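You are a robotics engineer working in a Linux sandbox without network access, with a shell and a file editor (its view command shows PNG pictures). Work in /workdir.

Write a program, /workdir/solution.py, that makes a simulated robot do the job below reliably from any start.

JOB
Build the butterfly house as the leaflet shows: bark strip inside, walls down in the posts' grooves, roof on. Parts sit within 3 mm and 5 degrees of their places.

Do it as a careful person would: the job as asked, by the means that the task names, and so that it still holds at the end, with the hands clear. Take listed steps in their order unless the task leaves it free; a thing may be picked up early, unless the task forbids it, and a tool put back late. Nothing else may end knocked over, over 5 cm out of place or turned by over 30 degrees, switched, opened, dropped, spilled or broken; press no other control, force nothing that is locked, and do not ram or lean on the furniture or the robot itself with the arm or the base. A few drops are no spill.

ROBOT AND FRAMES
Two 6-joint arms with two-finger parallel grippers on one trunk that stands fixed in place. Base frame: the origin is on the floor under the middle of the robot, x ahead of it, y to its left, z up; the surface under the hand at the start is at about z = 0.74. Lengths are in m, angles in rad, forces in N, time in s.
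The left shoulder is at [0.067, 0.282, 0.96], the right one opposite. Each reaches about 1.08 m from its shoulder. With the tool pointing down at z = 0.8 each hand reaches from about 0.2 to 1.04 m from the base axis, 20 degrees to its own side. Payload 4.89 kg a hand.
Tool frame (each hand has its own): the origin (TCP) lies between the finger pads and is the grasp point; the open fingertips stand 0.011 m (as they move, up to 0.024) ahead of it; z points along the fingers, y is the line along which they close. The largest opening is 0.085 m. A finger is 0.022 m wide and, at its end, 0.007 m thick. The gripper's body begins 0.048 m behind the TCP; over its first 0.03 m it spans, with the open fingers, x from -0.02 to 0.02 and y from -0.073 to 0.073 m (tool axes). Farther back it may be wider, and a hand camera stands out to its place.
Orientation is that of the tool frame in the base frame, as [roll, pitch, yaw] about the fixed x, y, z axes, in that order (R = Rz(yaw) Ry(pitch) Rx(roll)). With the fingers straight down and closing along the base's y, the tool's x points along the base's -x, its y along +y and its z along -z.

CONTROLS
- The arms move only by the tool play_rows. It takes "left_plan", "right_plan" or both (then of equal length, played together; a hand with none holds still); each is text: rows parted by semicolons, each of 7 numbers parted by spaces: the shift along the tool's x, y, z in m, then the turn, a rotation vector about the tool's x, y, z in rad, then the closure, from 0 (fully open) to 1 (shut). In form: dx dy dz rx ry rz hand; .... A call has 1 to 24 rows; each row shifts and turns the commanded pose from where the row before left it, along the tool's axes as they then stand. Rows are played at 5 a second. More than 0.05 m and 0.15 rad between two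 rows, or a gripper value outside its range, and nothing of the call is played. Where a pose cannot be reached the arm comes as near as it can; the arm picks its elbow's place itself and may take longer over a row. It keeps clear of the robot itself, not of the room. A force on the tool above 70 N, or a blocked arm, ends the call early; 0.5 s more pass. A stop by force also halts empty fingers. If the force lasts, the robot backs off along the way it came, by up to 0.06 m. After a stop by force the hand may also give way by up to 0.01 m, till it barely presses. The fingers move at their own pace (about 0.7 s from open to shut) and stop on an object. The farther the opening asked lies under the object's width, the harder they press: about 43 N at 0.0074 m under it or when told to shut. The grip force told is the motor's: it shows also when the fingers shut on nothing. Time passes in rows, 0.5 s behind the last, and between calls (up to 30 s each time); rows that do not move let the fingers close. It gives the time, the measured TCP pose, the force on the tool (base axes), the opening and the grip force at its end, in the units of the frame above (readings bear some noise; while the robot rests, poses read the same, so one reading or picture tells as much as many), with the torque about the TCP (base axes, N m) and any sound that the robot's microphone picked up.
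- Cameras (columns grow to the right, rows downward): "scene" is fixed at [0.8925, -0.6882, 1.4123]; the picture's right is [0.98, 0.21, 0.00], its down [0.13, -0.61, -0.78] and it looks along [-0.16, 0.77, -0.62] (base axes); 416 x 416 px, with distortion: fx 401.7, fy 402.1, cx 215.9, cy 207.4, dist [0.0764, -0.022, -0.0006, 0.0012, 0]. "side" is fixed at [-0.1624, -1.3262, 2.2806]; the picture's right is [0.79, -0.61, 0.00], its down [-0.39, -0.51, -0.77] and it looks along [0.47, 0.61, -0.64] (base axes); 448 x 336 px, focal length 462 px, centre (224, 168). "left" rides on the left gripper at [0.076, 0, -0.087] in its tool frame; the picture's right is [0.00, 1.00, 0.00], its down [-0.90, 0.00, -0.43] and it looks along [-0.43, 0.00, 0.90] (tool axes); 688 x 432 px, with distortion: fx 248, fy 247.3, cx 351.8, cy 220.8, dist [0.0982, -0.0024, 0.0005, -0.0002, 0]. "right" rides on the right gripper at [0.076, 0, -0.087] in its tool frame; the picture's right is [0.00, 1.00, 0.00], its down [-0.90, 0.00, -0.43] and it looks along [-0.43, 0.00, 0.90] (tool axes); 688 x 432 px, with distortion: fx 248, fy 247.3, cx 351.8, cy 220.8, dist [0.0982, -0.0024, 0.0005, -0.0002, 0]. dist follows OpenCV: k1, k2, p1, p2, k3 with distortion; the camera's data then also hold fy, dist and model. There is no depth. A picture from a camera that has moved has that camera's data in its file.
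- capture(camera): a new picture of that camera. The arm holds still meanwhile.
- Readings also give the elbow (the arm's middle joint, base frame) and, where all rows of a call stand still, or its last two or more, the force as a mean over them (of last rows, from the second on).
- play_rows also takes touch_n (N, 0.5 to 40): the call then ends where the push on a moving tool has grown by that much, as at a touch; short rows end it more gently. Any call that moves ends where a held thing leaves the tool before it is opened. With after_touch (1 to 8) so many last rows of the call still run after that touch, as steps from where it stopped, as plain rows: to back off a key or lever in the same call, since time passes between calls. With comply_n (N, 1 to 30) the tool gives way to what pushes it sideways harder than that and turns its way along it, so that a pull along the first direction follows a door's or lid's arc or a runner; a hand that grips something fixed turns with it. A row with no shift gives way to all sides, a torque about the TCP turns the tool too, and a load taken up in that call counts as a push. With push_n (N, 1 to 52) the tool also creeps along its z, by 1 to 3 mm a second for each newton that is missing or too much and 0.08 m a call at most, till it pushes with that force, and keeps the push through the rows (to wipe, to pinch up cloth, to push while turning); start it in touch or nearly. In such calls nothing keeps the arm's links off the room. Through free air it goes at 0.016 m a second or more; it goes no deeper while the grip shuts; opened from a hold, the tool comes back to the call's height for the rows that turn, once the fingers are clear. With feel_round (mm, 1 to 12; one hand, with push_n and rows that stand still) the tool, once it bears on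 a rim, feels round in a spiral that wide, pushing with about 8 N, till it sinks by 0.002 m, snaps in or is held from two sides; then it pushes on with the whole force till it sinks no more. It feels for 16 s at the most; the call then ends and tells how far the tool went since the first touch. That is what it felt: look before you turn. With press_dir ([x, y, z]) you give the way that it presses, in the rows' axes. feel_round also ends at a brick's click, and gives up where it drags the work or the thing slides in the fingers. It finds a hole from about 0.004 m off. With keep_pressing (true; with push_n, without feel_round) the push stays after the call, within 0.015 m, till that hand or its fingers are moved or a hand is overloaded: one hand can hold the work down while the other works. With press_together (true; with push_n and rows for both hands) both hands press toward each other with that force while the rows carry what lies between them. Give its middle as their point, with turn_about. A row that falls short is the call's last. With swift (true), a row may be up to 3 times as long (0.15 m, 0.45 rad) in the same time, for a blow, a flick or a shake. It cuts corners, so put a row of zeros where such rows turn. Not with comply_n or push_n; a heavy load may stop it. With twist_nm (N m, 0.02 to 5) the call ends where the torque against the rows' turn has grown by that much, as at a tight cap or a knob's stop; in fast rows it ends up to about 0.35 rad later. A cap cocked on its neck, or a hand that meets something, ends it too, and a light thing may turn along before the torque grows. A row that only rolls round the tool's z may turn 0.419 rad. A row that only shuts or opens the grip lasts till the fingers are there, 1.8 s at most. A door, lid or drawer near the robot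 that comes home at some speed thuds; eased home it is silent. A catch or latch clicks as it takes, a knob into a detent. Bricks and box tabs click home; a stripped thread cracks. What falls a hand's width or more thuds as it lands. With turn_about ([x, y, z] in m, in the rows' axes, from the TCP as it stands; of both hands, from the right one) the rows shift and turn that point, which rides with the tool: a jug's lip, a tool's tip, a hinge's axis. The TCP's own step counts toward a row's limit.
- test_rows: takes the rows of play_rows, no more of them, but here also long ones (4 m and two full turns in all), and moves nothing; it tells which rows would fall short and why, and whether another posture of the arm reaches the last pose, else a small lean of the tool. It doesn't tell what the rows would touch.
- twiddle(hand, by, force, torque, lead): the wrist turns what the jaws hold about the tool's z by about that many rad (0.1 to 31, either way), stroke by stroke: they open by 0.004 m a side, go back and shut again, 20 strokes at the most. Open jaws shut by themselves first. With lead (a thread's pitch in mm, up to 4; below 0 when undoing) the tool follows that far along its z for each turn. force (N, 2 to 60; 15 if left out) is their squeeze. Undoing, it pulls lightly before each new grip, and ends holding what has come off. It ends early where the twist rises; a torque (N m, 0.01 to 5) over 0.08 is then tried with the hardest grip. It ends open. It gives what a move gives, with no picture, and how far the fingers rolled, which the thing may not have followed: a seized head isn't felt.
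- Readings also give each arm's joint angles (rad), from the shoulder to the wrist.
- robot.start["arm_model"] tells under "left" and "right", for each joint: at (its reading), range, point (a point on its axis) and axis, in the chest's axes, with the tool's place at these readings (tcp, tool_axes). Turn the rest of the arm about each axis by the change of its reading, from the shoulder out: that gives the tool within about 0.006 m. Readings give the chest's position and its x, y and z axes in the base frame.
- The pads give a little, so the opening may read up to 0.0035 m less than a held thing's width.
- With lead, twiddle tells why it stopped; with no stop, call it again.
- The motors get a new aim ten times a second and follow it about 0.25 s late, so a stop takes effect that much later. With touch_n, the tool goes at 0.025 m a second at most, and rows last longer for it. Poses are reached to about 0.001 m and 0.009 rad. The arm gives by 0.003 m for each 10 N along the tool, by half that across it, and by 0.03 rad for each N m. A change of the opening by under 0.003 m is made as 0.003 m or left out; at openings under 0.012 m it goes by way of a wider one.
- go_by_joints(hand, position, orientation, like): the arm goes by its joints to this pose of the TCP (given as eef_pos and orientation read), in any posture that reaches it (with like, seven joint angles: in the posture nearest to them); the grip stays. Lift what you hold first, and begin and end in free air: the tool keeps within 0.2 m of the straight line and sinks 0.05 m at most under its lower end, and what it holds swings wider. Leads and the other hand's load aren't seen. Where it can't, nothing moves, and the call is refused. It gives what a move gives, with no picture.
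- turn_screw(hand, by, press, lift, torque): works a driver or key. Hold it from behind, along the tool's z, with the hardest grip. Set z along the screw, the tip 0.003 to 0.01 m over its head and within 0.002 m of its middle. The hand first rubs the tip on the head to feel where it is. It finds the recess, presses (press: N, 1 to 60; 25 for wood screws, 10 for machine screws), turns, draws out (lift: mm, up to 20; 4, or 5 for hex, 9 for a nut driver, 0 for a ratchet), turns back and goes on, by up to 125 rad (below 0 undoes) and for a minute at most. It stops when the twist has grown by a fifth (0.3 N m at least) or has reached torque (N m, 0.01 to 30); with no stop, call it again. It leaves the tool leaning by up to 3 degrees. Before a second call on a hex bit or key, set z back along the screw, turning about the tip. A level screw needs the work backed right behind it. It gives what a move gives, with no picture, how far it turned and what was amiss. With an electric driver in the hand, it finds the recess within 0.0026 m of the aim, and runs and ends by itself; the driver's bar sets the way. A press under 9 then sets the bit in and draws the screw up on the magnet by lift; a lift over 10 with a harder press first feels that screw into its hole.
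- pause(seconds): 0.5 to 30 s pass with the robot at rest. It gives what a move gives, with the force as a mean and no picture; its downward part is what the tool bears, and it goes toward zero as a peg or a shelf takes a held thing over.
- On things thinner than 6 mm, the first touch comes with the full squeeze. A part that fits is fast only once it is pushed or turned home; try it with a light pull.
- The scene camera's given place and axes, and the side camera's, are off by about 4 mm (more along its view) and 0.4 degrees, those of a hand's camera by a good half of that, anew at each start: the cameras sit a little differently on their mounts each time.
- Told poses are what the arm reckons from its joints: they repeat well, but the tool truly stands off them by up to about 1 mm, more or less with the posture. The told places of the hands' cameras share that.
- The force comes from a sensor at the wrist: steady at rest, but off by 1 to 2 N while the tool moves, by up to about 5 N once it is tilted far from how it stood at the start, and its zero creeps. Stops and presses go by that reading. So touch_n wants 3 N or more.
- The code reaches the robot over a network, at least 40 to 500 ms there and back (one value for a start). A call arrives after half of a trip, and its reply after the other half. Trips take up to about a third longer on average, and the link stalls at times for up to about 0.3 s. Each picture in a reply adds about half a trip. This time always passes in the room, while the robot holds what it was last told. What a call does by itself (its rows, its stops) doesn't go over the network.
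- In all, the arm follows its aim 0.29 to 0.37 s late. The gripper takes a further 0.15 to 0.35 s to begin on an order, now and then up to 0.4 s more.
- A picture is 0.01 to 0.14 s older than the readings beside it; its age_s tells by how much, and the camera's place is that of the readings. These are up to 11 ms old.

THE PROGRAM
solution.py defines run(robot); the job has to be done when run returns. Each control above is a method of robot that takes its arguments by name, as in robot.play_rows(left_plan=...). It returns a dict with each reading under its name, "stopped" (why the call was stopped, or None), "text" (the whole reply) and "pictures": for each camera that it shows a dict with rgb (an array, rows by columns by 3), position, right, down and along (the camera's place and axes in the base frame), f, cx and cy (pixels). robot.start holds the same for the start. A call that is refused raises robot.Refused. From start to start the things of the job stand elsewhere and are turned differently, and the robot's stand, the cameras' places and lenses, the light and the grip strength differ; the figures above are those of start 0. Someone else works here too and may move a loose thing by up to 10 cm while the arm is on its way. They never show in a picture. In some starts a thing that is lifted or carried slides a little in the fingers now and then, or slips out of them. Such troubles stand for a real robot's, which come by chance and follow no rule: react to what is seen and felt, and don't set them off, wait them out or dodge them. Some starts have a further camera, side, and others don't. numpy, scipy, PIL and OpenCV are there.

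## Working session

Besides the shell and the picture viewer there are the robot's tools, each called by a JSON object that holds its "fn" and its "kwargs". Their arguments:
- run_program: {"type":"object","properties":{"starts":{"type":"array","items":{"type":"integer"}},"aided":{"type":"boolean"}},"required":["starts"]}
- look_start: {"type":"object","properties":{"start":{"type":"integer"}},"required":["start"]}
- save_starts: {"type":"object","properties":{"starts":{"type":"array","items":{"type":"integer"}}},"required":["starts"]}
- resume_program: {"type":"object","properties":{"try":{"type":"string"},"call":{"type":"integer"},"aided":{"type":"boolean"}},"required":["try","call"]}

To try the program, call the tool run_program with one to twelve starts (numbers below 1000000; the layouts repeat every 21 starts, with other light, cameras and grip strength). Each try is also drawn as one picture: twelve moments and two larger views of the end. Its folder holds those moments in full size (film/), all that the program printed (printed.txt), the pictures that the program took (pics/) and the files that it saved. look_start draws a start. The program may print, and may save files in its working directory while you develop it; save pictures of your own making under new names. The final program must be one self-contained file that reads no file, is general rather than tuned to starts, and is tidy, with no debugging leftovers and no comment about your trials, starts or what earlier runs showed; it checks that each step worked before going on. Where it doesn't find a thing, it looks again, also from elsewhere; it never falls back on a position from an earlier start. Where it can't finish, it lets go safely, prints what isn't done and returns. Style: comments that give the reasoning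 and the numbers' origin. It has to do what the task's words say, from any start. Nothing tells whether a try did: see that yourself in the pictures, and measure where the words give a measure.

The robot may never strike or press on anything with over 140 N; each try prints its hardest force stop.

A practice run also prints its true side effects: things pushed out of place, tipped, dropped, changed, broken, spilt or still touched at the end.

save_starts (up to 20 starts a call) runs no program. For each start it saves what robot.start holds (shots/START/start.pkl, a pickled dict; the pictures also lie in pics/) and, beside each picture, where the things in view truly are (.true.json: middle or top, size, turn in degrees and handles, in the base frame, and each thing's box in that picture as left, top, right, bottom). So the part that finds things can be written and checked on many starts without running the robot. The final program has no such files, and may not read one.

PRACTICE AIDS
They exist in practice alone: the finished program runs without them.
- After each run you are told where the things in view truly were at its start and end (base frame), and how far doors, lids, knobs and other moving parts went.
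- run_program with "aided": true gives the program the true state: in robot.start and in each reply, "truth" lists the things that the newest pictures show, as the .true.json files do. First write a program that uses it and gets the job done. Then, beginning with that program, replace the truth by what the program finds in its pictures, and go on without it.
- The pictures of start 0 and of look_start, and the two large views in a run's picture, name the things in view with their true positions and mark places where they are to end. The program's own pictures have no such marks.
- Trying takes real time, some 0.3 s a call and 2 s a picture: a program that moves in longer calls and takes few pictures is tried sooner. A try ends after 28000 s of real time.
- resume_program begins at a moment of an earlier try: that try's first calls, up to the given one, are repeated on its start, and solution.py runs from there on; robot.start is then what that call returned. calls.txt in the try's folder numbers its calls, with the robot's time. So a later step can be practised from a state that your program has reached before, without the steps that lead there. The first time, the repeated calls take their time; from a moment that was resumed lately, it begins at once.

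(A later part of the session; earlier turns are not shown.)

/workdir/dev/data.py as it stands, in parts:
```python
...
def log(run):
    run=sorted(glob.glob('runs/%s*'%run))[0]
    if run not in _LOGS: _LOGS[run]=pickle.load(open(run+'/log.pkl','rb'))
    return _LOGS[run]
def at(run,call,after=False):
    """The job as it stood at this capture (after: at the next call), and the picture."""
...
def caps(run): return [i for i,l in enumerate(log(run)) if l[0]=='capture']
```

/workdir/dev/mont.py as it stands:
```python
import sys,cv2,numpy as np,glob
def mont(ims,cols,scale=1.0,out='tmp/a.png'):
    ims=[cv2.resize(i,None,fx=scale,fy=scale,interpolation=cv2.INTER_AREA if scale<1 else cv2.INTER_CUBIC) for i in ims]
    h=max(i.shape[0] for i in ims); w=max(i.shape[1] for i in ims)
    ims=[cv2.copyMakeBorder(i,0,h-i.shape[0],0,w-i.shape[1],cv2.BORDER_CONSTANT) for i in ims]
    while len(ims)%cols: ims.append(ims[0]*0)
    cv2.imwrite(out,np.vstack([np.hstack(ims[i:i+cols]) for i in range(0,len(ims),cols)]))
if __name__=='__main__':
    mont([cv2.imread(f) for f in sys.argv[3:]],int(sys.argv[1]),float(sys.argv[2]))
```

```bash
cd /workdir; cat src/f_arm.py src/f_insert.py
```

```text
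# ----------------------------------------------------------------------------- driving an arm

GUARD_N = 12  # near things a move ends at this push: well over the sensor's drift of 1 to 5 N


class Arm:
    """One arm with its gripper and camera.

    Rows move the commanded pose, which is never told. The arm follows it to about half a
    millimetre and a quarter of a degree, so self.aim estimates it with a Kalman filter
    from the readings of all free moves since the last stop.
    """

    READING_SPREAD = np.diag(np.repeat([0.35 * MM, 0.17 * DEG], 3) ** 2)
    DRIFT_SPREAD = np.diag(np.repeat([0.15 * MM, 0.04 * DEG], 3) ** 2)

    def __init__(self, robot, side):
        self.robot, self.side = robot, side
        self.linkage = Linkage(np.add(robot.start['chest position'], robot.start['arm_model'][side]['point'][0]))
        self.part = self.grip = None  # what the hand holds, and how
        self.mount = np.eye(4)  # the camera's true pose in its told frame
        self._read(robot.start)
        self._restart_aim()
        self.order = self.opening  # the opening asked for

    def _read(self, reply):
        self.pose = shift(*reply[self.side + '_eef_pos'])
        self.pose[:3, :3] = Rotation.from_euler('xyz', reply[self.side + '_orientation']).as_matrix()
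        self.force = np.array(reply[self.side + '_wrist_force'])
        self.opening = reply[self.side + '_opening']
        if self.part:
            self.part.pose = self.pose @ inv(self.grip.pose)

    def _restart_aim(self):
        self.aim, self.aim_spread = self.pose, self.READING_SPREAD * 4

    def _update_aim(self, aim, free):
        # An error in the aim's turn becomes an error of place as the tool travels.
        carry = np.eye(6)
        carry[:3, 3:] = np.cross(np.eye(3), aim[:3, 3] - self.aim[:3, 3]).T
        self.aim, self.aim_spread = aim, carry @ self.aim_spread @ carry.T + self.DRIFT_SPREAD
        if free:
            gain = self.aim_spread @ inv(self.aim_spread + self.READING_SPREAD)
            error = gain @ np.r_[self.pose[:3, 3] - aim[:3, 3], untwist(self.pose @ inv(aim))[3:]]
            self.aim = turn(*error[3:]) @ aim
            self.aim[:3, 3] = aim[:3, 3] + error[:3]
            self.aim_spread = (np.eye(6) - gain) @ self.aim_spread

    def follow(self, poses, touch=None, free=True):
        """Go through these poses, a row each. False if a touch or anything else stopped it.

        free says that the tool ends clear of everything, so that the reading tells the aim.
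        """
        closure = float(np.clip(1 - self.order / OPEN, 0, 1))
        poses = [*poses, poses[-1]]  # a still row lets the arm catch up before it is read
        for first in range(0, len(poses), 24):
            chain = [self.aim, *poses[first:first + 24]]
            rows = '; '.join(' '.join('%.6f' % v for v in (*untwist(inv(a) @ b), closure))
                             for a, b in zip(chain, chain[1:]))
            options = {'touch_n': touch} if touch else {}
            reply = self.robot.play_rows(**{self.side + '_plan': rows}, **options)
            self._read(reply)
            if reply['stopped']:
                self._restart_aim()
                return False
            self._update_aim(chain[-1], free and first + 24 >= len(poses))
        return True

    def line(self, goal, touch=None, free=True):
        return self.follow(between(self.aim, goal, 0.02), touch, free)

    def glide(self, poses):
        """Follow a finely spaced route in rows of up to 35 mm and 0.12 rad."""
        kept = [self.aim]
        for pose, after in zip(poses, poses[1:]):
            step = untwist(inv(kept[-1]) @ after)
            if np.linalg.norm(step[:3]) > 0.035 or np.linalg.norm(step[3:]) > 0.12:
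                kept.append(pose)
        kept.append(poses[-1])
        return self.follow([pose for a, b in zip(kept, kept[1:]) for pose in between(a, b, 0.045, 0.14)])

    def set_jaws(self, opening):
        self.order = opening
        self.follow([self.aim], free=False)

    def holding(self):
        """The pads give, so the opening may read up to 3.5 mm under the part's width."""
        return -3.6 * MM < self.opening - self.grip.width < 2.5 * MM

    def picture(self):
        return Picture(self.robot.capture(camera=self.side)['pictures'][self.side], self)


# ----------------------------------------------------------------------------- going in

TOUCH_N = 3.5         # just over the force sensor's wander in motion
PEG_TOUCH = 1.8 * MM  # so deep is a tilted peg's corner when its end meets the hole's rim


class Insertion:
    """One attempt to bring the held part from over its seat down into it."""

    def __init__(self, arm, seat, entry):
        self.arm, self.seat, self.entry = arm, seat, entry

    def tool(self, *where, **how):
        return self.seat @ self.entry.pose(*where, **how) @ self.arm.grip.pose

    def place(self, point):
        """Where this point of the part is, from its own place at the mouth, in the seat's axes."""
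        return apply(inv(self.seat) @ self.arm.part.pose, point) - point - self.entry.depth * UP

    def height(self):
        return self.place(self.entry.corner)[2]

    def sink(self, height, touch, step=1.2 * MM):
        """Straight down till the corner is at this height; False at a touch before that."""
        goal = shift(z=height - self.height()) @ self.arm.aim
        return self.arm.follow(between(self.arm.aim, goal, step), touch, free=False)

    def run(self):
        kind = self.arm.part.kind
        entered = self.enter_peg() if kind.peg else self.enter_wall() if kind is WALL else self.enter_roof()
        return entered and self.go_home()

    def back_out(self):
        self.arm.line(shift(z=self.entry.hover - self.height()) @ self.arm.aim)

    def enter_peg(self):
        """The tilted peg's lowest corner dips into the hole, slides on to the hole's corner and
        draws the loose board along a little. The far edges are then sure to clear the rim.

        One picture tells the corner's direction much better than its distance. So it comes in
        along the camera's line of sight, and the touch tells the distance.
        """
        arm = self.arm
        target = self.tool(-PEG_TOUCH, -3 * MM)
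        sight = unit(apply(target @ inv(arm.grip.pose), self.entry.corner) - apply(target, CAMERA))
        sight /= max(-sight[2], np.linalg.norm(sight[:2]))
        sight[2] = -1
        first, last = shift(*-6 * MM * sight) @ target, shift(*6 * MM * sight) @ target
        if not arm.line(first, GUARD_N):
            return False
        free = arm.force[2]
        touched = not arm.follow(between(first, last, 1.4 * MM), TOUCH_N, free=False)
        error = self.height() + PEG_TOUCH
        note('touch %d err %.1f F %.1f' % (touched, error / MM, arm.force[2] - free))
        if not touched or error > 4.5 * MM:
            return False
        if arm.force[2] - free > 1.5:
            arm.line(shift(z=1 * MM) @ arm.aim, free=False)
        start = self.height() - error
        way = [(start, out, 1) for out in (-3, -1.5, 0, 1, 2)]
        way += [(min(start, -depth * MM), out, lean) for depth, out, lean in (
            (2.5, 2, 1), (3.3, 2, 1), (4, 2, 1), (4.5, 2.2, 0.8), (5.2, 2.4, 0.6), (6, 2.5, 0.4), (7, 2.5, 0.2), (8, 2.5, 0))]
        seen, arm.grip.pose = arm.grip.pose, inv(shift(*error * sight) @ arm.part.pose) @ arm.pose
        poses = [self.tool(height, out * MM, lean) for height, out, lean in way]
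        offset = shift(*arm.aim[:3, 3] - poses[0][:3, 3])
        done = arm.follow([offset @ pose for pose in poses[1:]], 8, free=False)
        note('slide %d h %.1f F %s' % (done, self.height() / MM, arm.force))
        if self.height() > -5 * MM:
            arm.grip.pose = seen
            return False
        return True

    def peck(self, places, depth):
        """Lower a wall at these places (outward, sideways; mm) till its low corner gets this deep."""
        arm, corner = self.arm, self.entry.corner
        for out, aside in places:
            if self.height() < -depth:
                break
            step = np.array([out * self.entry.side[0], aside, 0]) * MM - self.place(corner) * [1, 1, 0]
            lifted = shift(z=1.5 * MM) @ arm.aim
            arm.follow([lifted, shift(*self.seat[:3, :3] @ step) @ lifted], free=False)
            self.sink(-18 * MM, TOUCH_N)
            note('peck %.1f %.1f h %.1f' % (*self.place(corner)[:2] / MM, self.height() / MM))
        return self.height() < -depth

    def enter_wall(self):
        """A wall's lowest 4 mm are tapered. That guides it sideways, but along the wall the taper
        ends in a step, which catches unless it is clear of the groove's bottom.

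        So the low end goes in with room to spare, till the high end (9 mm up) lands on its post.
        Then it leans its own post back, which gives the high end room. Then the wall is levelled.
        """
        arm = self.arm
        return (arm.line(self.tool(3 * MM, -3 * MM), GUARD_N)
                and self.peck([(-3, 0), (-4, 1.5), (-4, -1.5)], 6.5 * MM)
                and self.peck([(1, 0), (2.5, 1.2), (2.5, -1.2), (4, 0)], 16 * MM)
                and arm.follow(between(arm.aim, self.tool(-22 * MM, lean=0), 3 * MM, 1 * DEG), 8, free=False))

    def enter_roof(self):
        """The plug's edges are chamfered and the walls give way, so it goes straight in."""
        return self.arm.line(self.tool(4 * MM), GUARD_N)

    def go_home(self):
        """Down to the seat; it is reached if the part comes to bear no more than 2 mm short."""
        arm, bottom = self.arm, self.arm.grip.early - self.entry.depth
        if self.height() > bottom + 12 * MM:
            self.sink(bottom + 6 * MM, 8, 5 * MM)
        touched = not self.sink(bottom - (0 if arm.grip.early else 4 * MM), 6)
        note('home %d %.1f F %s' % (touched, (self.height() - bottom) / MM, arm.force))
        return self.height() < bottom + 2.5 * MM
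```

```bash
cd /workdir; cat src/g_job.py; cat dev/rec.py dev/data.py dev/ed.py dev/show.py
```

```text
# ----------------------------------------------------------------------------- the job

SEEN = 0.42  # share of a part's edges to be found: a part gives over 0.5, a wrong place under 0.4
ON_TABLE = (3 * MM, 3 * MM, 0.7 * MM, 0, 0, 3 * DEG)  # in z it is the arm's own error
ROUGH = (6 * MM, 6 * MM, 0, 0, 0, 10 * DEG)           # how far off a search by colour is
# Survey poses of the left hand (x, y, z, turn, slant), mirrored for the right one. The
# three turns at one place are what tells the camera's seat on its mount.
SURVEY = [(0.72, 0.45, 1.10, 0, 12), (0.75, 0.08, 1.10, 0, 12),
          (0.80, 0.22, 1.02, 100, 0), (0.80, 0.22, 1.02, -10, 0), (0.80, 0.22, 1.02, -120, 0)]
PARKED = (0.45, 0.55, 1.08, 17, 0)


def station(arm, x, y, z, about, slant):
    side = np.sign(arm.linkage.shoulder[1])
    return shift(x, y * side, z) @ turn(z=about * side * DEG) @ turn(y=-slant * DEG) @ HAND_DOWN


def apart(kind, a, b):
    """Distance of the middles and least angle between two poses of a part."""
    middle = kind.solids.poses[0, :3, 3]
    return (np.linalg.norm(apply(a, middle) - apply(b, middle)),
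            min(np.linalg.norm(untwist(inv(a @ spin) @ b)[3:]) for spin in kind.turns))


class Job:
    def __init__(self, robot):
        self.arms = [Arm(robot, 'left'), Arm(robot, 'right')]
        self.board = Part('floor board', BOARD, 'orange')
        self.post_holder = Part('post holder', POST_HOLDER, 'tan')
        self.wall_holder = Part('wall holder', WALL_HOLDER, 'tan')
        self.bark = Part('bark strip', BARK, 'brown')
        self.posts = [Part(f'post {n}', POST, 'white') for n in range(1, 5)]
        self.blue = Part('blue wall', WALL, 'blue')
        self.greens = [Part(f'green wall {n}', WALL, 'green') for n in (1, 2)]
        self.yellow = Part('yellow wall', WALL, 'yellow')
        self.roof = Part('roof', ROOF, 'red')
        self.parts = [self.bark, *self.posts, self.blue, *self.greens, self.yellow, self.roof]

    def things(self, *without):
        everything = [self.board, self.post_holder, self.wall_holder, *self.parts]
        return [thing for thing in everything if thing.pose is not None and thing not in without]

    def house(self):
        return [self.board] + [part for part in self.parts if part.seat is not None]

    # -- moving about

    def travel(self, arm, goal):
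        load = arm.part.kind.solids.at(inv(arm.grip.pose)) if arm.part else None
        route = Planner(arm.linkage, self.things(arm.part)).route(arm.aim, goal, arm.opening, load)
        if route is None:
            raise Trouble(f'the {arm.side} hand has no free way')
        if not arm.glide(route):
            raise Trouble(f'the {arm.side} hand was stopped on its way')

    def park(self, arm):
        if np.linalg.norm(arm.pose[:3, 3] - station(arm, *PARKED)[:3, 3]) > 0.02:
            self.travel(arm, station(arm, *PARKED))

    def clear_for(self, arm):
        for other in self.arms:
            if other is not arm:
                self.park(other)

    # -- looking

    def tour(self, stations):
        pictures = []
        for arm in self.arms:
            self.clear_for(arm)
            for place in stations:
                self.travel(arm, station(arm, *place))
                pictures.append(arm.picture())
        return pictures

    def find(self, pictures, parts, lift=0.0):
        """Search for these parts, all alike, standing this high over the table."""
        kind = parts[0].kind
        middle, half = kind.solids.poses[0, 2, 3] + lift, kind.solids.halves[0]
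        heights = middle + half[2] * (np.linspace(-0.2, 0.9, 4) if half[2] > 0.03 else np.array([0.8]))
        spins = range(0, 180, 30) if kind is BARK else [0]  # colour tells little of so small a footprint's turn
        found = []
        for score, x, y, yaw in search(pictures, parts[0].colour, 2 * half[:2], heights, count=len(parts) + 1):
            trials = [Part('', kind, parts[0].colour, shift(x, y, TABLE_Z + lift) @ turn(z=yaw + spin * DEG))
                      for spin in spins]
            supports = [fit(pictures, [trial], self.things(*parts), ROUGH) for trial in trials]
            note('%s %.2f %.2f' % (parts[0].name[:7], score, max(supports)))
            found.append((score + max(supports), trials[np.argmax(supports)].pose))
        for part, (score, pose) in zip(parts, sorted(found, key=lambda f: -f[0])):
            part.pose = pose

    def find_posts(self, pictures):
        """White on grey is too faint for the search, but the holder tells where they stand."""
        options = []
        for spin in POST_HOLDER.turns:
            for post, place in zip(self.posts, POSTS_IN_HOLDER):
                post.pose = self.post_holder.pose @ spin @ place
            support = 0
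            for post in self.posts:
                turn_to_grooves(pictures, post, self.things())
                support += fit(pictures, [post], self.things(), (1 * MM, 1 * MM, 0, 0, 0, 1 * DEG))
            options.append((support, [post.pose for post in self.posts]))
        for post, pose in zip(self.posts, max(options, key=lambda option: option[0])[1]):
            post.pose = pose

    def survey(self):
        pictures = self.tour(SURVEY)
        for flat in (self.board, self.roof, self.post_holder, self.wall_holder):
            self.find(pictures, [flat])
        calibrate(pictures, self.things(), self.things())
        self.find(pictures, [self.bark])
        for walls in ([self.blue], self.greens, [self.yellow]):
            self.find(pictures, walls, WALL_SLOT_HEIGHT)
        self.find_posts(pictures)
        turn_to_slot(pictures, self.board, self.things())
        calibrate(pictures, self.things(), self.things())

    def see_house(self, picture):
        house = self.house()
        before = [part.pose for part in house]
        support = fit([picture], house, self.things(), ON_TABLE)
        note('house', support, before[0], self.board.pose)
        if support < SEEN:
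            for part, pose in zip(house, before):
                part.pose = pose
            raise Trouble('the house is not where it was')

    def see_held(self, arm, picture):
        """Measure how the part lies in the fingers. The pads fix it sideways; in their plane it
        may have slid down, or have swung as well. Such fits have to be clearly the better ones."""
        part, before = arm.part, arm.part.pose
        swivel = (3 if part.kind is ROOF else 0.5) * DEG  # a round knob can turn between the pads
        sideways = arm.pose[:3, 1]
        down = unit(sideways[2] * sideways - UP)
        frame = shift(*arm.pose[:3, 3])
        frame[:3, :3] = np.column_stack([np.cross(sideways, down), sideways, down])
        results = []
        for slide, across, along, swing, handicap in (
                (0, 0.7, 0.7, 0.5, 0), *((slide, 0.7, 3, 0.7, 0.02) for slide in (4, 9, 14, 19)),
                (0, 4, 4, 4, 0.08), (8, 4, 4, 4, 0.08)):
            part.pose = shift(*slide * MM * down) @ before
            spread = (across * MM, 0.7 * MM, along * MM, 0.4 * DEG, swing * DEG, swivel)
            results.append((fit([picture], [part], self.things(), spread, frame) - handicap, part.pose))
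        support, part.pose = max(results, key=lambda result: result[0])
        note('held', support, frame, part.pose @ inv(before) @ frame)
        if support < SEEN:
            part.pose = before
        arm.grip.pose = inv(part.pose) @ arm.pose

    # -- taking and letting go

    def take(self, plan):
        """Look at the part from close by, grip it and lift it free."""
        arm, part, grip = plan.arm, plan.part, plan.grip
        self.clear_for(arm)
        self.travel(arm, part.pose @ grip.pose @ shift(z=-STAND_OFF))
        picture, before = arm.picture(), part.pose
        support = fit([picture], [part], self.things(), (3 * MM, 3 * MM, 0.5 * MM, 0.3 * DEG, 0.3 * DEG, 3 * DEG))
        note('part', support, before, part.pose)
        if support < SEEN:
            part.pose = before
            raise Trouble(f'the {part.name} is not where it was')
        tool = part.pose @ grip.pose
        arm.set_jaws(grip.opening)
        if not arm.follow(between(arm.aim, tool @ shift(z=-0.04), 0.02) + between(tool @ shift(z=-0.04), tool, 0.01), GUARD_N):
            raise Trouble(f'the hand met something on its way to the {part.name}')
        tool = arm.pose
        arm.set_jaws(0)
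        # The pads centre and square the part; only in their own plane it stays as it stood.
        grip.pose = grip.pose @ twist(untwist(inv(part.pose @ grip.pose) @ tool) * [1, 0, 1, 0, 1, 0])
        arm.part, arm.grip = part, grip
        if not arm.holding():
            raise Trouble(f'the jaws closed to {arm.opening / MM:.0f} mm on the {part.name}')
        if not arm.line(shift(z=part.kind.draw) @ arm.aim, GUARD_N + 8):
            raise Trouble(f'the {part.name} does not come free')

    def let_go(self, arm):
        """Open a little, draw back along the fingers, and open wide for the camera."""
        opening, arm.part = arm.grip.opening, None
        arm.set_jaws(opening)
        arm.line(arm.aim @ shift(z=-STAND_OFF))
        arm.set_jaws(OPEN)

    def set_down(self, plan):
        """Stand the held part on the table."""
        arm = plan.arm
        self.travel(arm, shift(z=0.03) @ plan.spot @ arm.grip.pose)
        self.see_held(arm, arm.picture())
        arm.line(shift(z=0.01) @ plan.spot @ arm.grip.pose, GUARD_N)
        arm.follow(between(arm.aim, shift(z=-0.015) @ arm.aim, 1.5 * MM), TOUCH_N, free=False)
        self.let_go(arm)
        support = fit([arm.picture()], [plan.part], self.things(), ON_TABLE)
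        note('stood', support, plan.spot, plan.part.pose)

    # -- putting in

    def put(self, plan):
        arm, part, entry = plan.arm, plan.part, plan.entry
        self.travel(arm, self.board.pose @ plan.seat @ entry.pose(entry.hover) @ arm.grip.pose)
        for attempt in range(5):
            picture = arm.picture()
            self.see_held(arm, picture)
            self.see_house(picture)
            seat = self.board.pose @ plan.seat
            insertion = Insertion(arm, seat, entry)
            if insertion.run():
                break
            note('again', 0)
            insertion.back_out()
        else:
            raise Trouble(f'the {part.name} does not go in')
        self.let_go(arm)
        picture = arm.picture()
        part.pose = self.board.pose @ plan.seat
        self.see_house(picture)
        part.pose = seat = self.board.pose @ plan.seat
        support = fit([picture], [part], self.things(), (0.7 * MM, 0.7 * MM, 4 * MM, 0.7 * DEG, 0.7 * DEG, 1.5 * DEG))
        note('seated', support, seat, part.pose)
        part.pose, part.seat = seat, plan.seat

    # -- the whole

    def choose(self, now, later, seats):
        """The next move for one of the parts now, such that the rest also find seats in reach."""
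        parts = now + later

        def plan(i, k, others_seated):
            ghosts = [Part('', parts[0].kind, '', self.board.pose @ seat)
                      for n, seat in enumerate(seats) if n != k and others_seated]
            return direct_plan(self.arms, parts[i], seats[k], self.board, self.things(parts[i]) + ghosts)

        pairs = list(itertools.product(range(len(parts)), range(len(seats))))
        plans = {(i, k): plan(i, k, False) for i, k in pairs if i < len(now)}
        afterwards = {(i, k): min(plan(i, k, True).cost, STAGING_COST) for i, k in pairs if len(parts) > 1}
        _, i, k = min((min(plans[i, order[i]].cost, STAGING_COST)
                       + sum(afterwards[j, n] for j, n in enumerate(order) if j != i), i, order[i])
                      for order in itertools.permutations(range(len(seats))) for i in range(len(now)))
        best = plans[i, k]
        if best.cost >= STAGING_COST:
            best = staging_plan(self.arms, parts[i], seats[k], self.board, self.things(parts[i]))
        if np.isinf(best.cost):
            raise Trouble(f'no grip on the {parts[i].name} is in reach')
        return best

    def install(self, parts, seats, later=()):
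        """Put each of these parts into one of the seats; those for later get what is left."""
        while now := [part for part in parts if part.seat is None]:
            taken = [part.seat[:3, 3] for part in self.parts if part.seat is not None]
            free = [seat for seat in seats if not any(np.allclose(seat[:3, 3], place) for place in taken)]
            plan = self.choose(now, list(later), free)
            note(f'\n{plan.part.name} {plan.arm.side} cost {plan.cost:.1f} w {plan.grip.width / MM:.0f} slant '
                 f'{np.arcsin(-plan.grip.pose[2, 0]) / DEG:.0f}' + (' staged' if plan.seat is None else f' {plan.entry.side}'))
            self.take(plan)
            if plan.seat is None:
                self.set_down(plan)
            else:
                self.put(plan)

    def build(self):
        self.survey()
        self.install([self.bark], [BARK_SEAT])
        self.install(self.posts, [corner_seat(k) for k in range(4)])
        self.install([self.blue], [side_seat(0), side_seat(2)], later=[self.yellow])
        self.install(self.greens, [side_seat(1), side_seat(3)])
        self.install([self.yellow], [side_seat(0), side_seat(2)])
        self.install([self.roof], [ROOF_SEAT])
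        for arm in self.arms:
            self.park(arm)


def note(text, support=None, a=None, b=None):
    more = '' if support is None else ' %.2f' % support
    if a is not None:
        more += ' [' + ' '.join('%.1f' % v for v in untwist(inv(a) @ b) / ([MM] * 3 + [DEG] * 3)) + ']'
    NOTE(text + more)


def NOTE(text):
    print(text, end='; ')


def run(robot):
    job = Job(robot)
    try:
        job.build()
    except Trouble as trouble:
        print('Not finished:', trouble)

# ---- development recorder
import pickle as _pickle, time as _time
JOB = None
def _state():
    if JOB is None or not hasattr(JOB, 'parts'): return None
    return dict(poses={t.name: (t.pose, t.seat) for t in JOB.things()},
                arms={a.side: (a.mount, a.part and a.part.name, a.grip and (a.grip.pose, a.grip.width), a.aim) for a in JOB.arms})
class _Rec:
    def __init__(s, robot):
        s._r = robot; s.start = robot.start; s.Refused = robot.Refused; s.log = [('start', {}, robot.start)]
    def __getattr__(s, name):
        f = getattr(s._r, name)
        def call(**kw):
            st = _state(); r = f(**kw); s.log.append((name, kw, dict(r, state=st)))
            return r
        return call
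_run, _init = run, Job.__init__
def _init2(self, robot):
    global JOB
    JOB = self; _init(self, robot)
Job.__init__ = _init2
REC = None
def run(robot):
    global REC
    REC = _Rec(robot); t0 = _time.process_time()
    try: _run(REC)
    finally:
        print('calls', len(REC.log), 'pictures', sum(n == 'capture' for n, _, _ in REC.log), 'cpu %.0f' % (_time.process_time() - t0))
        _pickle.dump(REC.log, open('log.pkl', 'wb'))
def NOTE(text):
    with open('notes.txt', 'a') as f: f.write(text + ('@%d' % (len(REC.log) - 1) if text[0] == '\n' else '') + '; ')
import sys,glob,pickle,os; sys.path.insert(0,'dev')
from mont import mont
exec(''.join(open(f).read() for f in sorted(glob.glob('src/[a-z]_*.py'))))
KINDS={'bark strip':(BARK,'brown'),'cedar floor board':(BOARD,'orange'),'grooved post':(POST,'white'),'post holder':(POST_HOLDER,'tan'),'wall holder':(WALL_HOLDER,'tan'),'red roof':(ROOF,'red')}
def part_of(t):
    n=t['name']
    if 'panel' in n: k,c=WALL,n.split()[0]
    elif n in KINDS: k,c=KINDS[n]
    else: return None
    return Part(n,k,c,shift(t['centre'][0],t['centre'][1],t['foot_top_z'][0])@turn(z=t['yaw']*DEG))
class FakeRobot:
    def __init__(s,start): s.start=start
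def load(run):
    L=pickle.load(open(run+'/log.pkl','rb')); R=FakeRobot(L[0][2]); A={s:Arm(R,s) for s in('left','right')}; pics=[]; TR={}
    for i,(name,kw,r) in enumerate(L):
        for t in r.get('truth',[]): TR[(t['name'],tuple(t['centre']))]=t
        if name=='capture':
            p=Picture(r['pictures'][kw['camera']],A[kw['camera']]); p.raw=r['pictures'][kw['camera']]['rgb']; p.truth=[q for q in map(part_of,r.get('truth',[])) if q]; p.rawtruth=r.get('truth',[]); p.call=i; pics.append(p)
        elif 'left_eef_pos' in r:
            for a in A.values(): a._read(r)
    return A,pics,[p for p in map(part_of,TR.values()) if p]
RUNS=sorted(glob.glob('runs/01[34]_*'))
np.set_printoptions(suppress=True,precision=2,linewidth=170)
def overlay(pic,parts,things,zoom=4,pad=25,focus=None,size=None):
    trs=[Trace(pic,p,Boxes.joined([t.boxes() for t in things if t is not p]),4) for p in parts]
    px=np.concatenate([t.pixels for t in trs[:focus]]) 
    if not len(px): px=np.array([[344,216.]])
    lo=np.maximum(px.min(0)-pad,0).astype(int); hi=np.minimum(px.max(0)+pad,pic.size).astype(int)
    if size: zoom=size/max(hi-lo)
    im=cv2.resize(pic.raw[lo[1]:hi[1],lo[0]:hi[0],::-1],None,fx=zoom,fy=zoom,interpolation=cv2.INTER_CUBIC)
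    for t in trs:
        off,v=matches(t.offsets,t.strengths,np.zeros(len(t.points)),1.0)
        for p,w in zip(t.pixels,v):
            cv2.circle(im,tuple((((p-lo+0.5)*zoom-0.5)*16).astype(int).tolist()),20,(0,255,0) if w>0.4 else (255,0,255),-1,cv2.LINE_AA,4)
    return im
def err(p,P,turns=None):
    T=[t for t in P if t.kind is p.kind and t.colour==p.colour]
    if not T: return np.zeros(3)
    t=min(T,key=lambda t:np.linalg.norm(t.pose[:2,3]-p.pose[:2,3])); m=360/(turns or len(p.kind.turns))
    return np.r_[(p.pose[:2,3]-t.pose[:2,3])*1000,(untwist(inv(t.pose)@p.pose)[5]/DEG+m/2)%m-m/2]


_LOGS={}
def log(run):
    run=sorted(glob.glob('runs/%s*'%run))[0]
    if run not in _LOGS: _LOGS[run]=pickle.load(open(run+'/log.pkl','rb'))
    return _LOGS[run]
def at(run,call,after=False):
    """The job as it stood at this capture (after: at the next call), and the picture."""
    L=log(run); job=Job(FakeRobot(L[0][2])); n,kw,r=L[call]
    last=next(L[i][2] for i in range(call,-1,-1) if 'left_eef_pos' in L[i][2])
    st=L[min(call+after,len(L)-1)][2].get('state')
    for a in job.arms: a._read(last)
    if st:
        ALL={t.name:t for t in [job.board,job.post_holder,job.wall_holder,*job.parts]}
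        for k,(p,s) in st['poses'].items(): ALL[k].pose,ALL[k].seat=p,s
        for a in job.arms:
            a.mount,held,g,a.aim=st['arms'][a.side]; a.part=ALL.get(held); a.grip=g and Grip(*g)
    p=None
    if n=='capture':
        arm=job.arms[kw['camera']=='right']; p=Picture(r['pictures'][kw['camera']],arm); p.raw=r['pictures'][kw['camera']]['rgb']; p.rawtruth=r.get('truth',[]); p.call=call
    return job,p
def caps(run): return [i for i,l in enumerate(log(run)) if l[0]=='capture']
def sub(f,a,b):
    f='src/'+f if '/' not in f else f
    s=open(f).read(); assert s.count(a)==1,(f,a,s.count(a)); open(f,'w').write(s.replace(a,b))
def cut(f,a,b,new):
    """replace from the start of a up to (not including) b"""
    f='src/'+f if '/' not in f else f
    s=open(f).read(); assert s.count(a)==1,(f,a,s.count(a)); i=s.index(a); j=s.index(b,i+1) if b else len(s); open(f,'w').write(s[:i]+new+s[j:])
import sys
exec(open('dev/data.py').read())
run=sorted(glob.glob('runs/%s*'%sys.argv[1]))[0]; a,b=int(sys.argv[2]),int(sys.argv[3])
L=pickle.load(open(run+'/log.pkl','rb')); key=sys.argv[4] if len(sys.argv)>4 else 'zzz'
last=None
for i in range(1,min(b+1,len(L))):
    n,kw,r=L[i]
    if n=='capture':
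        if i<a: continue
        s=kw['camera']; T=shift(*last[s+'_eef_pos']); T[:3,:3]=Rotation.from_euler('xyz',last[s+'_orientation']).as_matrix()
        c=[t for t in r.get('truth',[]) if key in t['name']]; c.sort(key=lambda t:np.linalg.norm(t['centre']-T[:3,3]))
        print(i,'cap',s,*[(t['centre'],t['yaw'],t.get('tilt'),np.round(apply(inv(T),np.array(t['centre']))*1000,1).tolist()) for t in c[:1]])
    else:
        last=r
        if i<a: continue
        s='left' if 'left_plan' in kw or kw.get('hand')=='left' else 'right'
        print(i,'%.0f'%r['t'],s[0],r[s+'_eef_pos'],r[s+'_wrist_force'],r[s+'_opening'],kw.get('touch_n') or '',len(kw.get(s+'_plan','').split(';')),(r['stopped'] or '').replace('stopped in ','').replace(' hand)',')').replace('the force on the tool changed by as much as was asked; the commanded pose now lies on the row\'s line, as far along as the tool got','touch')[:150],r.get('sound') or '')
```

View /workdir/start0/pics/000_scene.png

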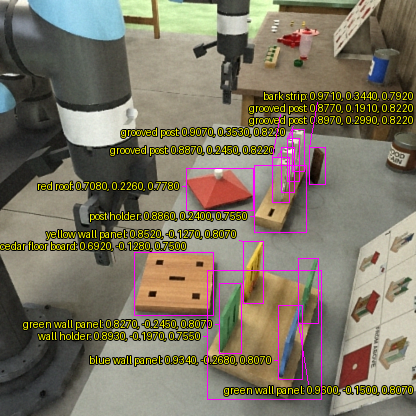

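```bash
cd /workdir; ls runs | tail -20; ls runs/021_*6* | head -30; cat dev/layouts.py dev/moved.py; du -sh runs; df -h . | tail -1
```

```text
015_start8
016_start8
017_start11
017_start19
017_start3
018_start11
019_start11
020_start11
020_start19
020_start3
021_start0
021_start1
021_start10
021_start12
021_start14
021_start2
021_start4
021_start6
021_start7
021_start9
calls.txt
film
film.png
log.pkl
notes.txt
pics
printed.txt
solution.py
import json,glob,pickle,numpy as np
def truth(s):
    T={}
    for f in sorted(glob.glob(f'shots/{s}/pics/*.true.json')):
        d=json.load(open(f))
        L=d if isinstance(d,list) else d.get('things',d)
        for t in L:
            T[(t['name'],tuple(t['centre']))]=t
    return list(T.values())
if __name__=='__main__':
    print(truth(0)[0])
    for s in range(21):
        T=truth(s); o=[]
        for t in sorted(T,key=lambda t:t['name']):
            n=t['name']
            if any(k in n for k in('floor','bark','roof','holder','rack','leaflet','stand','block')) : o.append('%s %.2f %.2f %d'%(n[:9],t['centre'][0],t['centre'][1],t['yaw']))
        print(s,len(T),' | '.join(o))
    print(sorted(set((t['name'],tuple(t['size'])) for s in range(21) for t in truth(s))))
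import sys
exec(open('dev/data.py').read())
for run in sorted(r for p in sys.argv[1:] for r in glob.glob('runs/%s*'%p)):
    if not os.path.exists(run+'/log.pkl'): continue
    L=pickle.load(open(run+'/log.pkl','rb')); seen={}; out=[]
    for i,(n,kw,r) in enumerate(L):
        if n not in('capture','start'): continue
        for t in r.get('truth',[]):
            if t['name'] in('grooved post','green wall panel'): continue
            c=np.array(t['centre']); o=seen.get(t['name'])
            if o is not None and np.linalg.norm(c-o[1])>0.012 and abs(c[2]-o[1][2])<0.002 and c[2]<0.81 and abs(c[2]-.797)>.002 or (o is not None and t['name']=='leaflet' and np.linalg.norm(c-o[1])>.003): out.append((t['name'],o[0],i,((c-o[1])*1000).round().tolist(),t['yaw']-o[2]))
            seen[t['name']]=(i,c,t['yaw'])
    print(run,out,sorted(set(seen)-{'bark strip','cedar floor board','red roof','wall holder','post holder','leaflet','blue wall panel','yellow wall panel'}))
1.3G	runs
/dev/vda        252G  2.7G   79G   4% /
```

```bash
cd /workdir; cat runs/021_start6/printed.txt | tail -30; cat > tmp/t.py <<'E'
exec(open('dev/data.py').read())
L=log('021_start6')
print(L[0][2]['truth'][:3])
for r in ('021_start6','021_start4','016_start8'):
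    L=log(r)
    for n,kw,rr in L[-3:]:
        print(r,n,rr.get('t'),rr.get('stopped'),len(kw.get('left_plan',kw.get('right_plan','')).split(';')),rr.get('left_eef_pos'),rr.get('right_eef_pos'))
print(L[-1][2]['text'])
E
python tmp/t.py; ls -la --time-style=full-iso runs/ | tail -12; cat dev/mini.py | head -70
```

```text
Not finished: the left hand was stopped on its way
calls 86 pictures 20 cpu 19
[{'name': 'cedar floor board', 'centre': [0.869, -0.091, 0.75], 'size': [0.15, 0.15, 0.02], 'yaw': 87.0, 'tilt': 0, 'foot_top_z': [0.74, 0.76]}, {'name': 'grooved post', 'centre': [0.89, 0.298, 0.822], 'size': [0.024, 0.024, 0.135], 'yaw': 95.0, 'tilt': 0, 'foot_top_z': [0.755, 0.89]}, {'name': 'grooved post', 'centre': [0.895, 0.243, 0.822], 'size': [0.024, 0.024, 0.135], 'yaw': -175.0, 'tilt': 0, 'foot_top_z': [0.755, 0.89]}]
021_start6 play_rows 228.3 None 2 [0.8996, 0.1881, 0.8818] [0.4497, -0.5495, 1.0807]
021_start6 play_rows 230.4 None 3 [0.8999, 0.188, 0.9039] [0.4498, -0.5494, 1.0807]
021_start6 play_rows 231.9 stopped in row 4 (left hand): the held thing left the tool; the commanded pose is now the measured one 24 [0.8997, 0.1881, 1.0181] [0.4498, -0.5494, 1.0807]
021_start4 play_rows 606.5 None 2 [0.7249, 0.2999, 0.82] [0.4498, -0.5504, 1.0795]
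021_start4 play_rows 608.0 None 2 [0.7249, 0.3003, 0.8302] [0.4499, -0.5504, 1.0794]
021_start4 play_rows 611.1 stopped in row 11 (left hand): the held thing left the tool; the commanded pose is now the measured one 20 [0.7428, 0.2016, 1.0174] [0.4496, -0.5509, 1.0794]
016_start8 play_rows 202.8 None 2 [0.9304, 0.3012, 0.882] [0.4498, -0.5502, 1.0799]
016_start8 play_rows 204.8 None 3 [0.9303, 0.3009, 0.9044] [0.4498, -0.5502, 1.0799]
016_start8 play_rows 208.8 stopped in row 16 (left hand): the held thing left the tool; the commanded pose is now the measured one 22 [0.7392, 0.0688, 1.035] [0.4498, -0.5502, 1.0799]
t: 208.8
left_eef_pos: [0.7392, 0.0688, 1.035]
left_orientation: [-3.039, 0.379, 2.834]
left_wrist_force: [1.4, -0.7, 0.8]
left_wrist_torque: [0.1, 0.22, 0.01]
left_opening: 0.0
left_grasp_force: 31.7
left_joint angles: [0.262, 0.469, 0.0, 1.405, 2.248, 1.45, -0.042]
left_elbow: [0.2441, 0.363, 1.339]
right_eef_pos: [0.4498, -0.5502, 1.0799]
right_orientation: [3.14, 0.003, 2.845]
right_wrist_force: [-0.8, 0.4, 0.1]
right_wrist_torque: [-0.06, -0.11, -0.02]
right_opening: 0.0851
right_grasp_force: 0.0
right_joint angles: [-0.656, -0.239, 0.0, 1.941, 1.703, 1.567, -0.36]
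right_elbow: [-0.016, -0.3529, 1.3731]
left joints allow a turn about the tool's z of: [2.967, -2.967]
chest position: [-0.0001, -0.0, 0.96]
chest axes: [[1.0, 0.0, 0.0], [0.0, 1.0, 0.0], [0.0, 0.0, 1.0]]
heard: thud
stopped in row 16 (left hand): the held thing left the tool; the commanded pose is now the measured one
drwxr-xr-x  4 agent agent 4096 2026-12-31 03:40:39.348437683 +0000 020_start19
drwxr-xr-x  4 agent agent 4096 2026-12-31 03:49:13.632459375 +0000 020_start3
drwxr-xr-x  4 agent agent 4096 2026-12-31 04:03:07.816494560 +0000 021_start0
drwxr-xr-x  4 agent agent 4096 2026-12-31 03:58:08.936481953 +0000 021_start1
drwxr-xr-x  4 agent agent 4096 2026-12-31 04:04:31.800498102 +0000 021_start10
drwxr-xr-x  4 agent agent 4096 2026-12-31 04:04:25.836497850 +0000 021_start12
drwxr-xr-x  4 agent agent 4096 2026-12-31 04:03:18.260495000 +0000 021_start14
drwxr-xr-x  4 agent agent 4096 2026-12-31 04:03:58.200496685 +0000 021_start2
drwxr-xr-x  4 agent agent 4096 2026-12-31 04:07:44.488506229 +0000 021_start4
drwxr-xr-x  4 agent agent 4096 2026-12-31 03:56:49.836478617 +0000 021_start6
drwxr-xr-x  4 agent agent 4096 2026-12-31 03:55:03.252474121 +0000 021_start7
drwxr-xr-x  4 agent agent 4096 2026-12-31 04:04:48.204498794 +0000 021_start9
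import numpy as np, cv2, pickle, time
from scipy.spatial.transform import Rotation as Rot
UP=np.array([0,0,1.])
def Rz(yaw):
    c, s = np.cos(yaw), np.sin(yaw)
    return np.array([[c,-s,0],[s,c,0],[0,0,1]])
def down(yaw): return Rz(yaw) @ np.diag([-1.,1,-1])
def tilted(az, tilt, flip=False):
    R = down(np.radians(az)) @ Rot.from_rotvec([0,-np.radians(tilt),0]).as_matrix()
    if flip: R = R@np.diag([-1.,-1,1])
    return R
LOG=[]
class Arm:
    def __init__(s, robot, side):
        s.robot, s.side = robot, side
        s.r = robot.start; s.c = 0.0 if s.r[side+'_grasp_force']<3 else 1.0
        s.cp,s.cR=s.p,s.R
    @property
    def p(s): return np.array(s.r[s.side+'_eef_pos'])
    @property
    def R(s): return Rot.from_euler('xyz', s.r[s.side+'_orientation']).as_matrix()
    def play(s, rows, **kw):
        for i in range(0,len(rows),24):
            txt = '; '.join(' '.join('%.6f'%v for v in r) for r in rows[i:i+24])
            s.r = s.robot.play_rows(**{s.side+'_plan':txt}, **kw)
            if s.r['stopped'] or 'push_n' in kw:
                s.cp,s.cR=s.p,s.R
                print('   >>',[l for l in s.r['text'].split('\n') if not l.startswith(('left_','right_','chest','t:','left j','right j'))]); break
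        return s.r
    def go(s, p, R=None, step=0.045, tag='', **kw):
        p=np.array(p,float); R = s.cR if R is None else R
        rv = Rot.from_matrix(s.cR.T@R).as_rotvec()
        n = int(max(1, np.ceil(np.linalg.norm(p-s.cp)/step), np.ceil(np.linalg.norm(rv)/0.14)))
        rows=[[*((s.cR@Rot.from_rotvec(rv*i/n).as_matrix()).T@(p-s.cp)/n),*(rv/n),s.c] for i in range(n)]
        s.cp,s.cR=p,R
        s.play(rows+[[0]*6+[s.c]]*(0 if kw else 1), **kw)
        print(tag or 'go',p.round(4),'err',((s.p-p)*1000).round(1), np.degrees(Rot.from_matrix(s.R@R.T).as_rotvec()).round(2), 'F',s.r[s.side+'_wrist_force'],'M',s.r[s.side+'_wrist_torque'], 'w',s.r[s.side+'_opening'],'t', s.r['t'])
    def grip(s, w):
        s.c = float(np.clip(1-w/0.085,0,1))
        s.play([[0,0,0,0,0,0,s.c]]*2)
        print('grip',w,s.r[s.side+'_opening'],s.r[s.side+'_grasp_force'],s.r[s.side+'_wrist_force'])
    def shot(s,names=()):
        r = s.robot.capture(camera=s.side)
        LOG.append((s.side,{k:v for k,v in s.r.items() if k!='pictures'},r))
        for t in r.get('truth',[]):
            if any(n in t['name'] for n in names): print('   T',t['name'],t['centre'],t['yaw'],t.get('tilt'),t['foot_top_z'])
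        return r
def cam_pose(eye, target, hint):
    a = np.array(target,float)-eye; a/=np.linalg.norm(a)
    d = np.array(hint,float); d-=a*(a@d); d/=np.linalg.norm(d)
    r = np.cross(d,a)
    C = np.column_stack([r,d,a])
    Ct = np.column_stack([[0,1,0],[-0.9023,0,-0.4311],[-0.4311,0,0.9023]])
    R = C@Ct.T
    return np.array(eye)-R@[0.076,0,-0.087], R
def path(A,poses,**kw):
    rows=[]
    for p,R in poses:
        rows.append([*(A.cR.T@(p-A.cp)),*Rot.from_matrix(A.cR.T@R).as_rotvec(),A.c]); A.cp,A.cR=p,R
    A.play(rows,**kw)
    s=A.side; print('   path err',((A.p-poses[-1][0])*1000).round(1),A.r[s+'_wrist_force'],A.r[s+'_wrist_torque'],A.r['t'])
```

View /workdir/runs/021_start6/film.png

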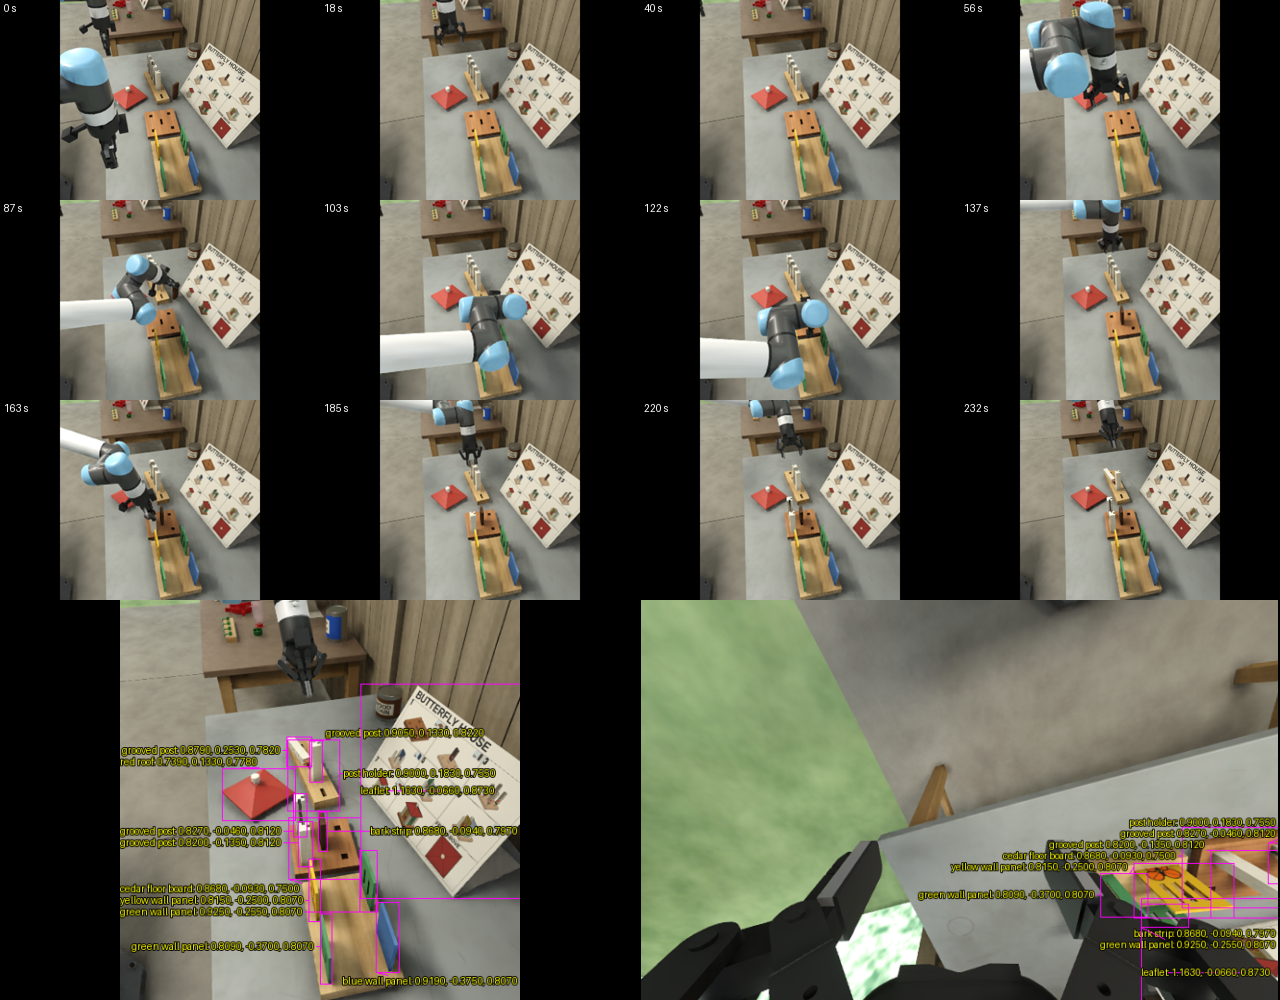

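```bash
cd /workdir; cat dev/mont.py; cat > tmp/t.py <<'E'
exec(open('dev/data.py').read())
ims=[]
run='021_start0'
C=caps(run); print(C)
for c in C[-14:]:
    job,p=at(run,c); ims.append(p.raw[:,:,::-1])
rows=[np.hstack(ims[i:i+3]) for i in range(0,12,3)]
cv2.imwrite('tmp/a.png',np.vstack(rows))
E
python tmp/t.py
```

```text
import sys,cv2,numpy as np,glob
def mont(ims,cols,scale=1.0,out='tmp/a.png'):
    ims=[cv2.resize(i,None,fx=scale,fy=scale,interpolation=cv2.INTER_AREA if scale<1 else cv2.INTER_CUBIC) for i in ims]
    h=max(i.shape[0] for i in ims); w=max(i.shape[1] for i in ims)
    ims=[cv2.copyMakeBorder(i,0,h-i.shape[0],0,w-i.shape[1],cv2.BORDER_CONSTANT) for i in ims]
    while len(ims)%cols: ims.append(ims[0]*0)
    cv2.imwrite(out,np.vstack([np.hstack(ims[i:i+cols]) for i in range(0,len(ims),cols)]))
if __name__=='__main__':
    mont([cv2.imread(f) for f in sys.argv[3:]],int(sys.argv[1]),float(sys.argv[2]))
[3, 5, 8, 11, 13, 17, 19, 22, 25, 27, 31, 38, 46, 48, 55, 63, 65, 73, 81, 83, 90, 98, 100, 106, 114, 118, 124, 136, 138, 144, 156, 158, 165, 177, 180, 186, 198, 201, 207, 214]
```

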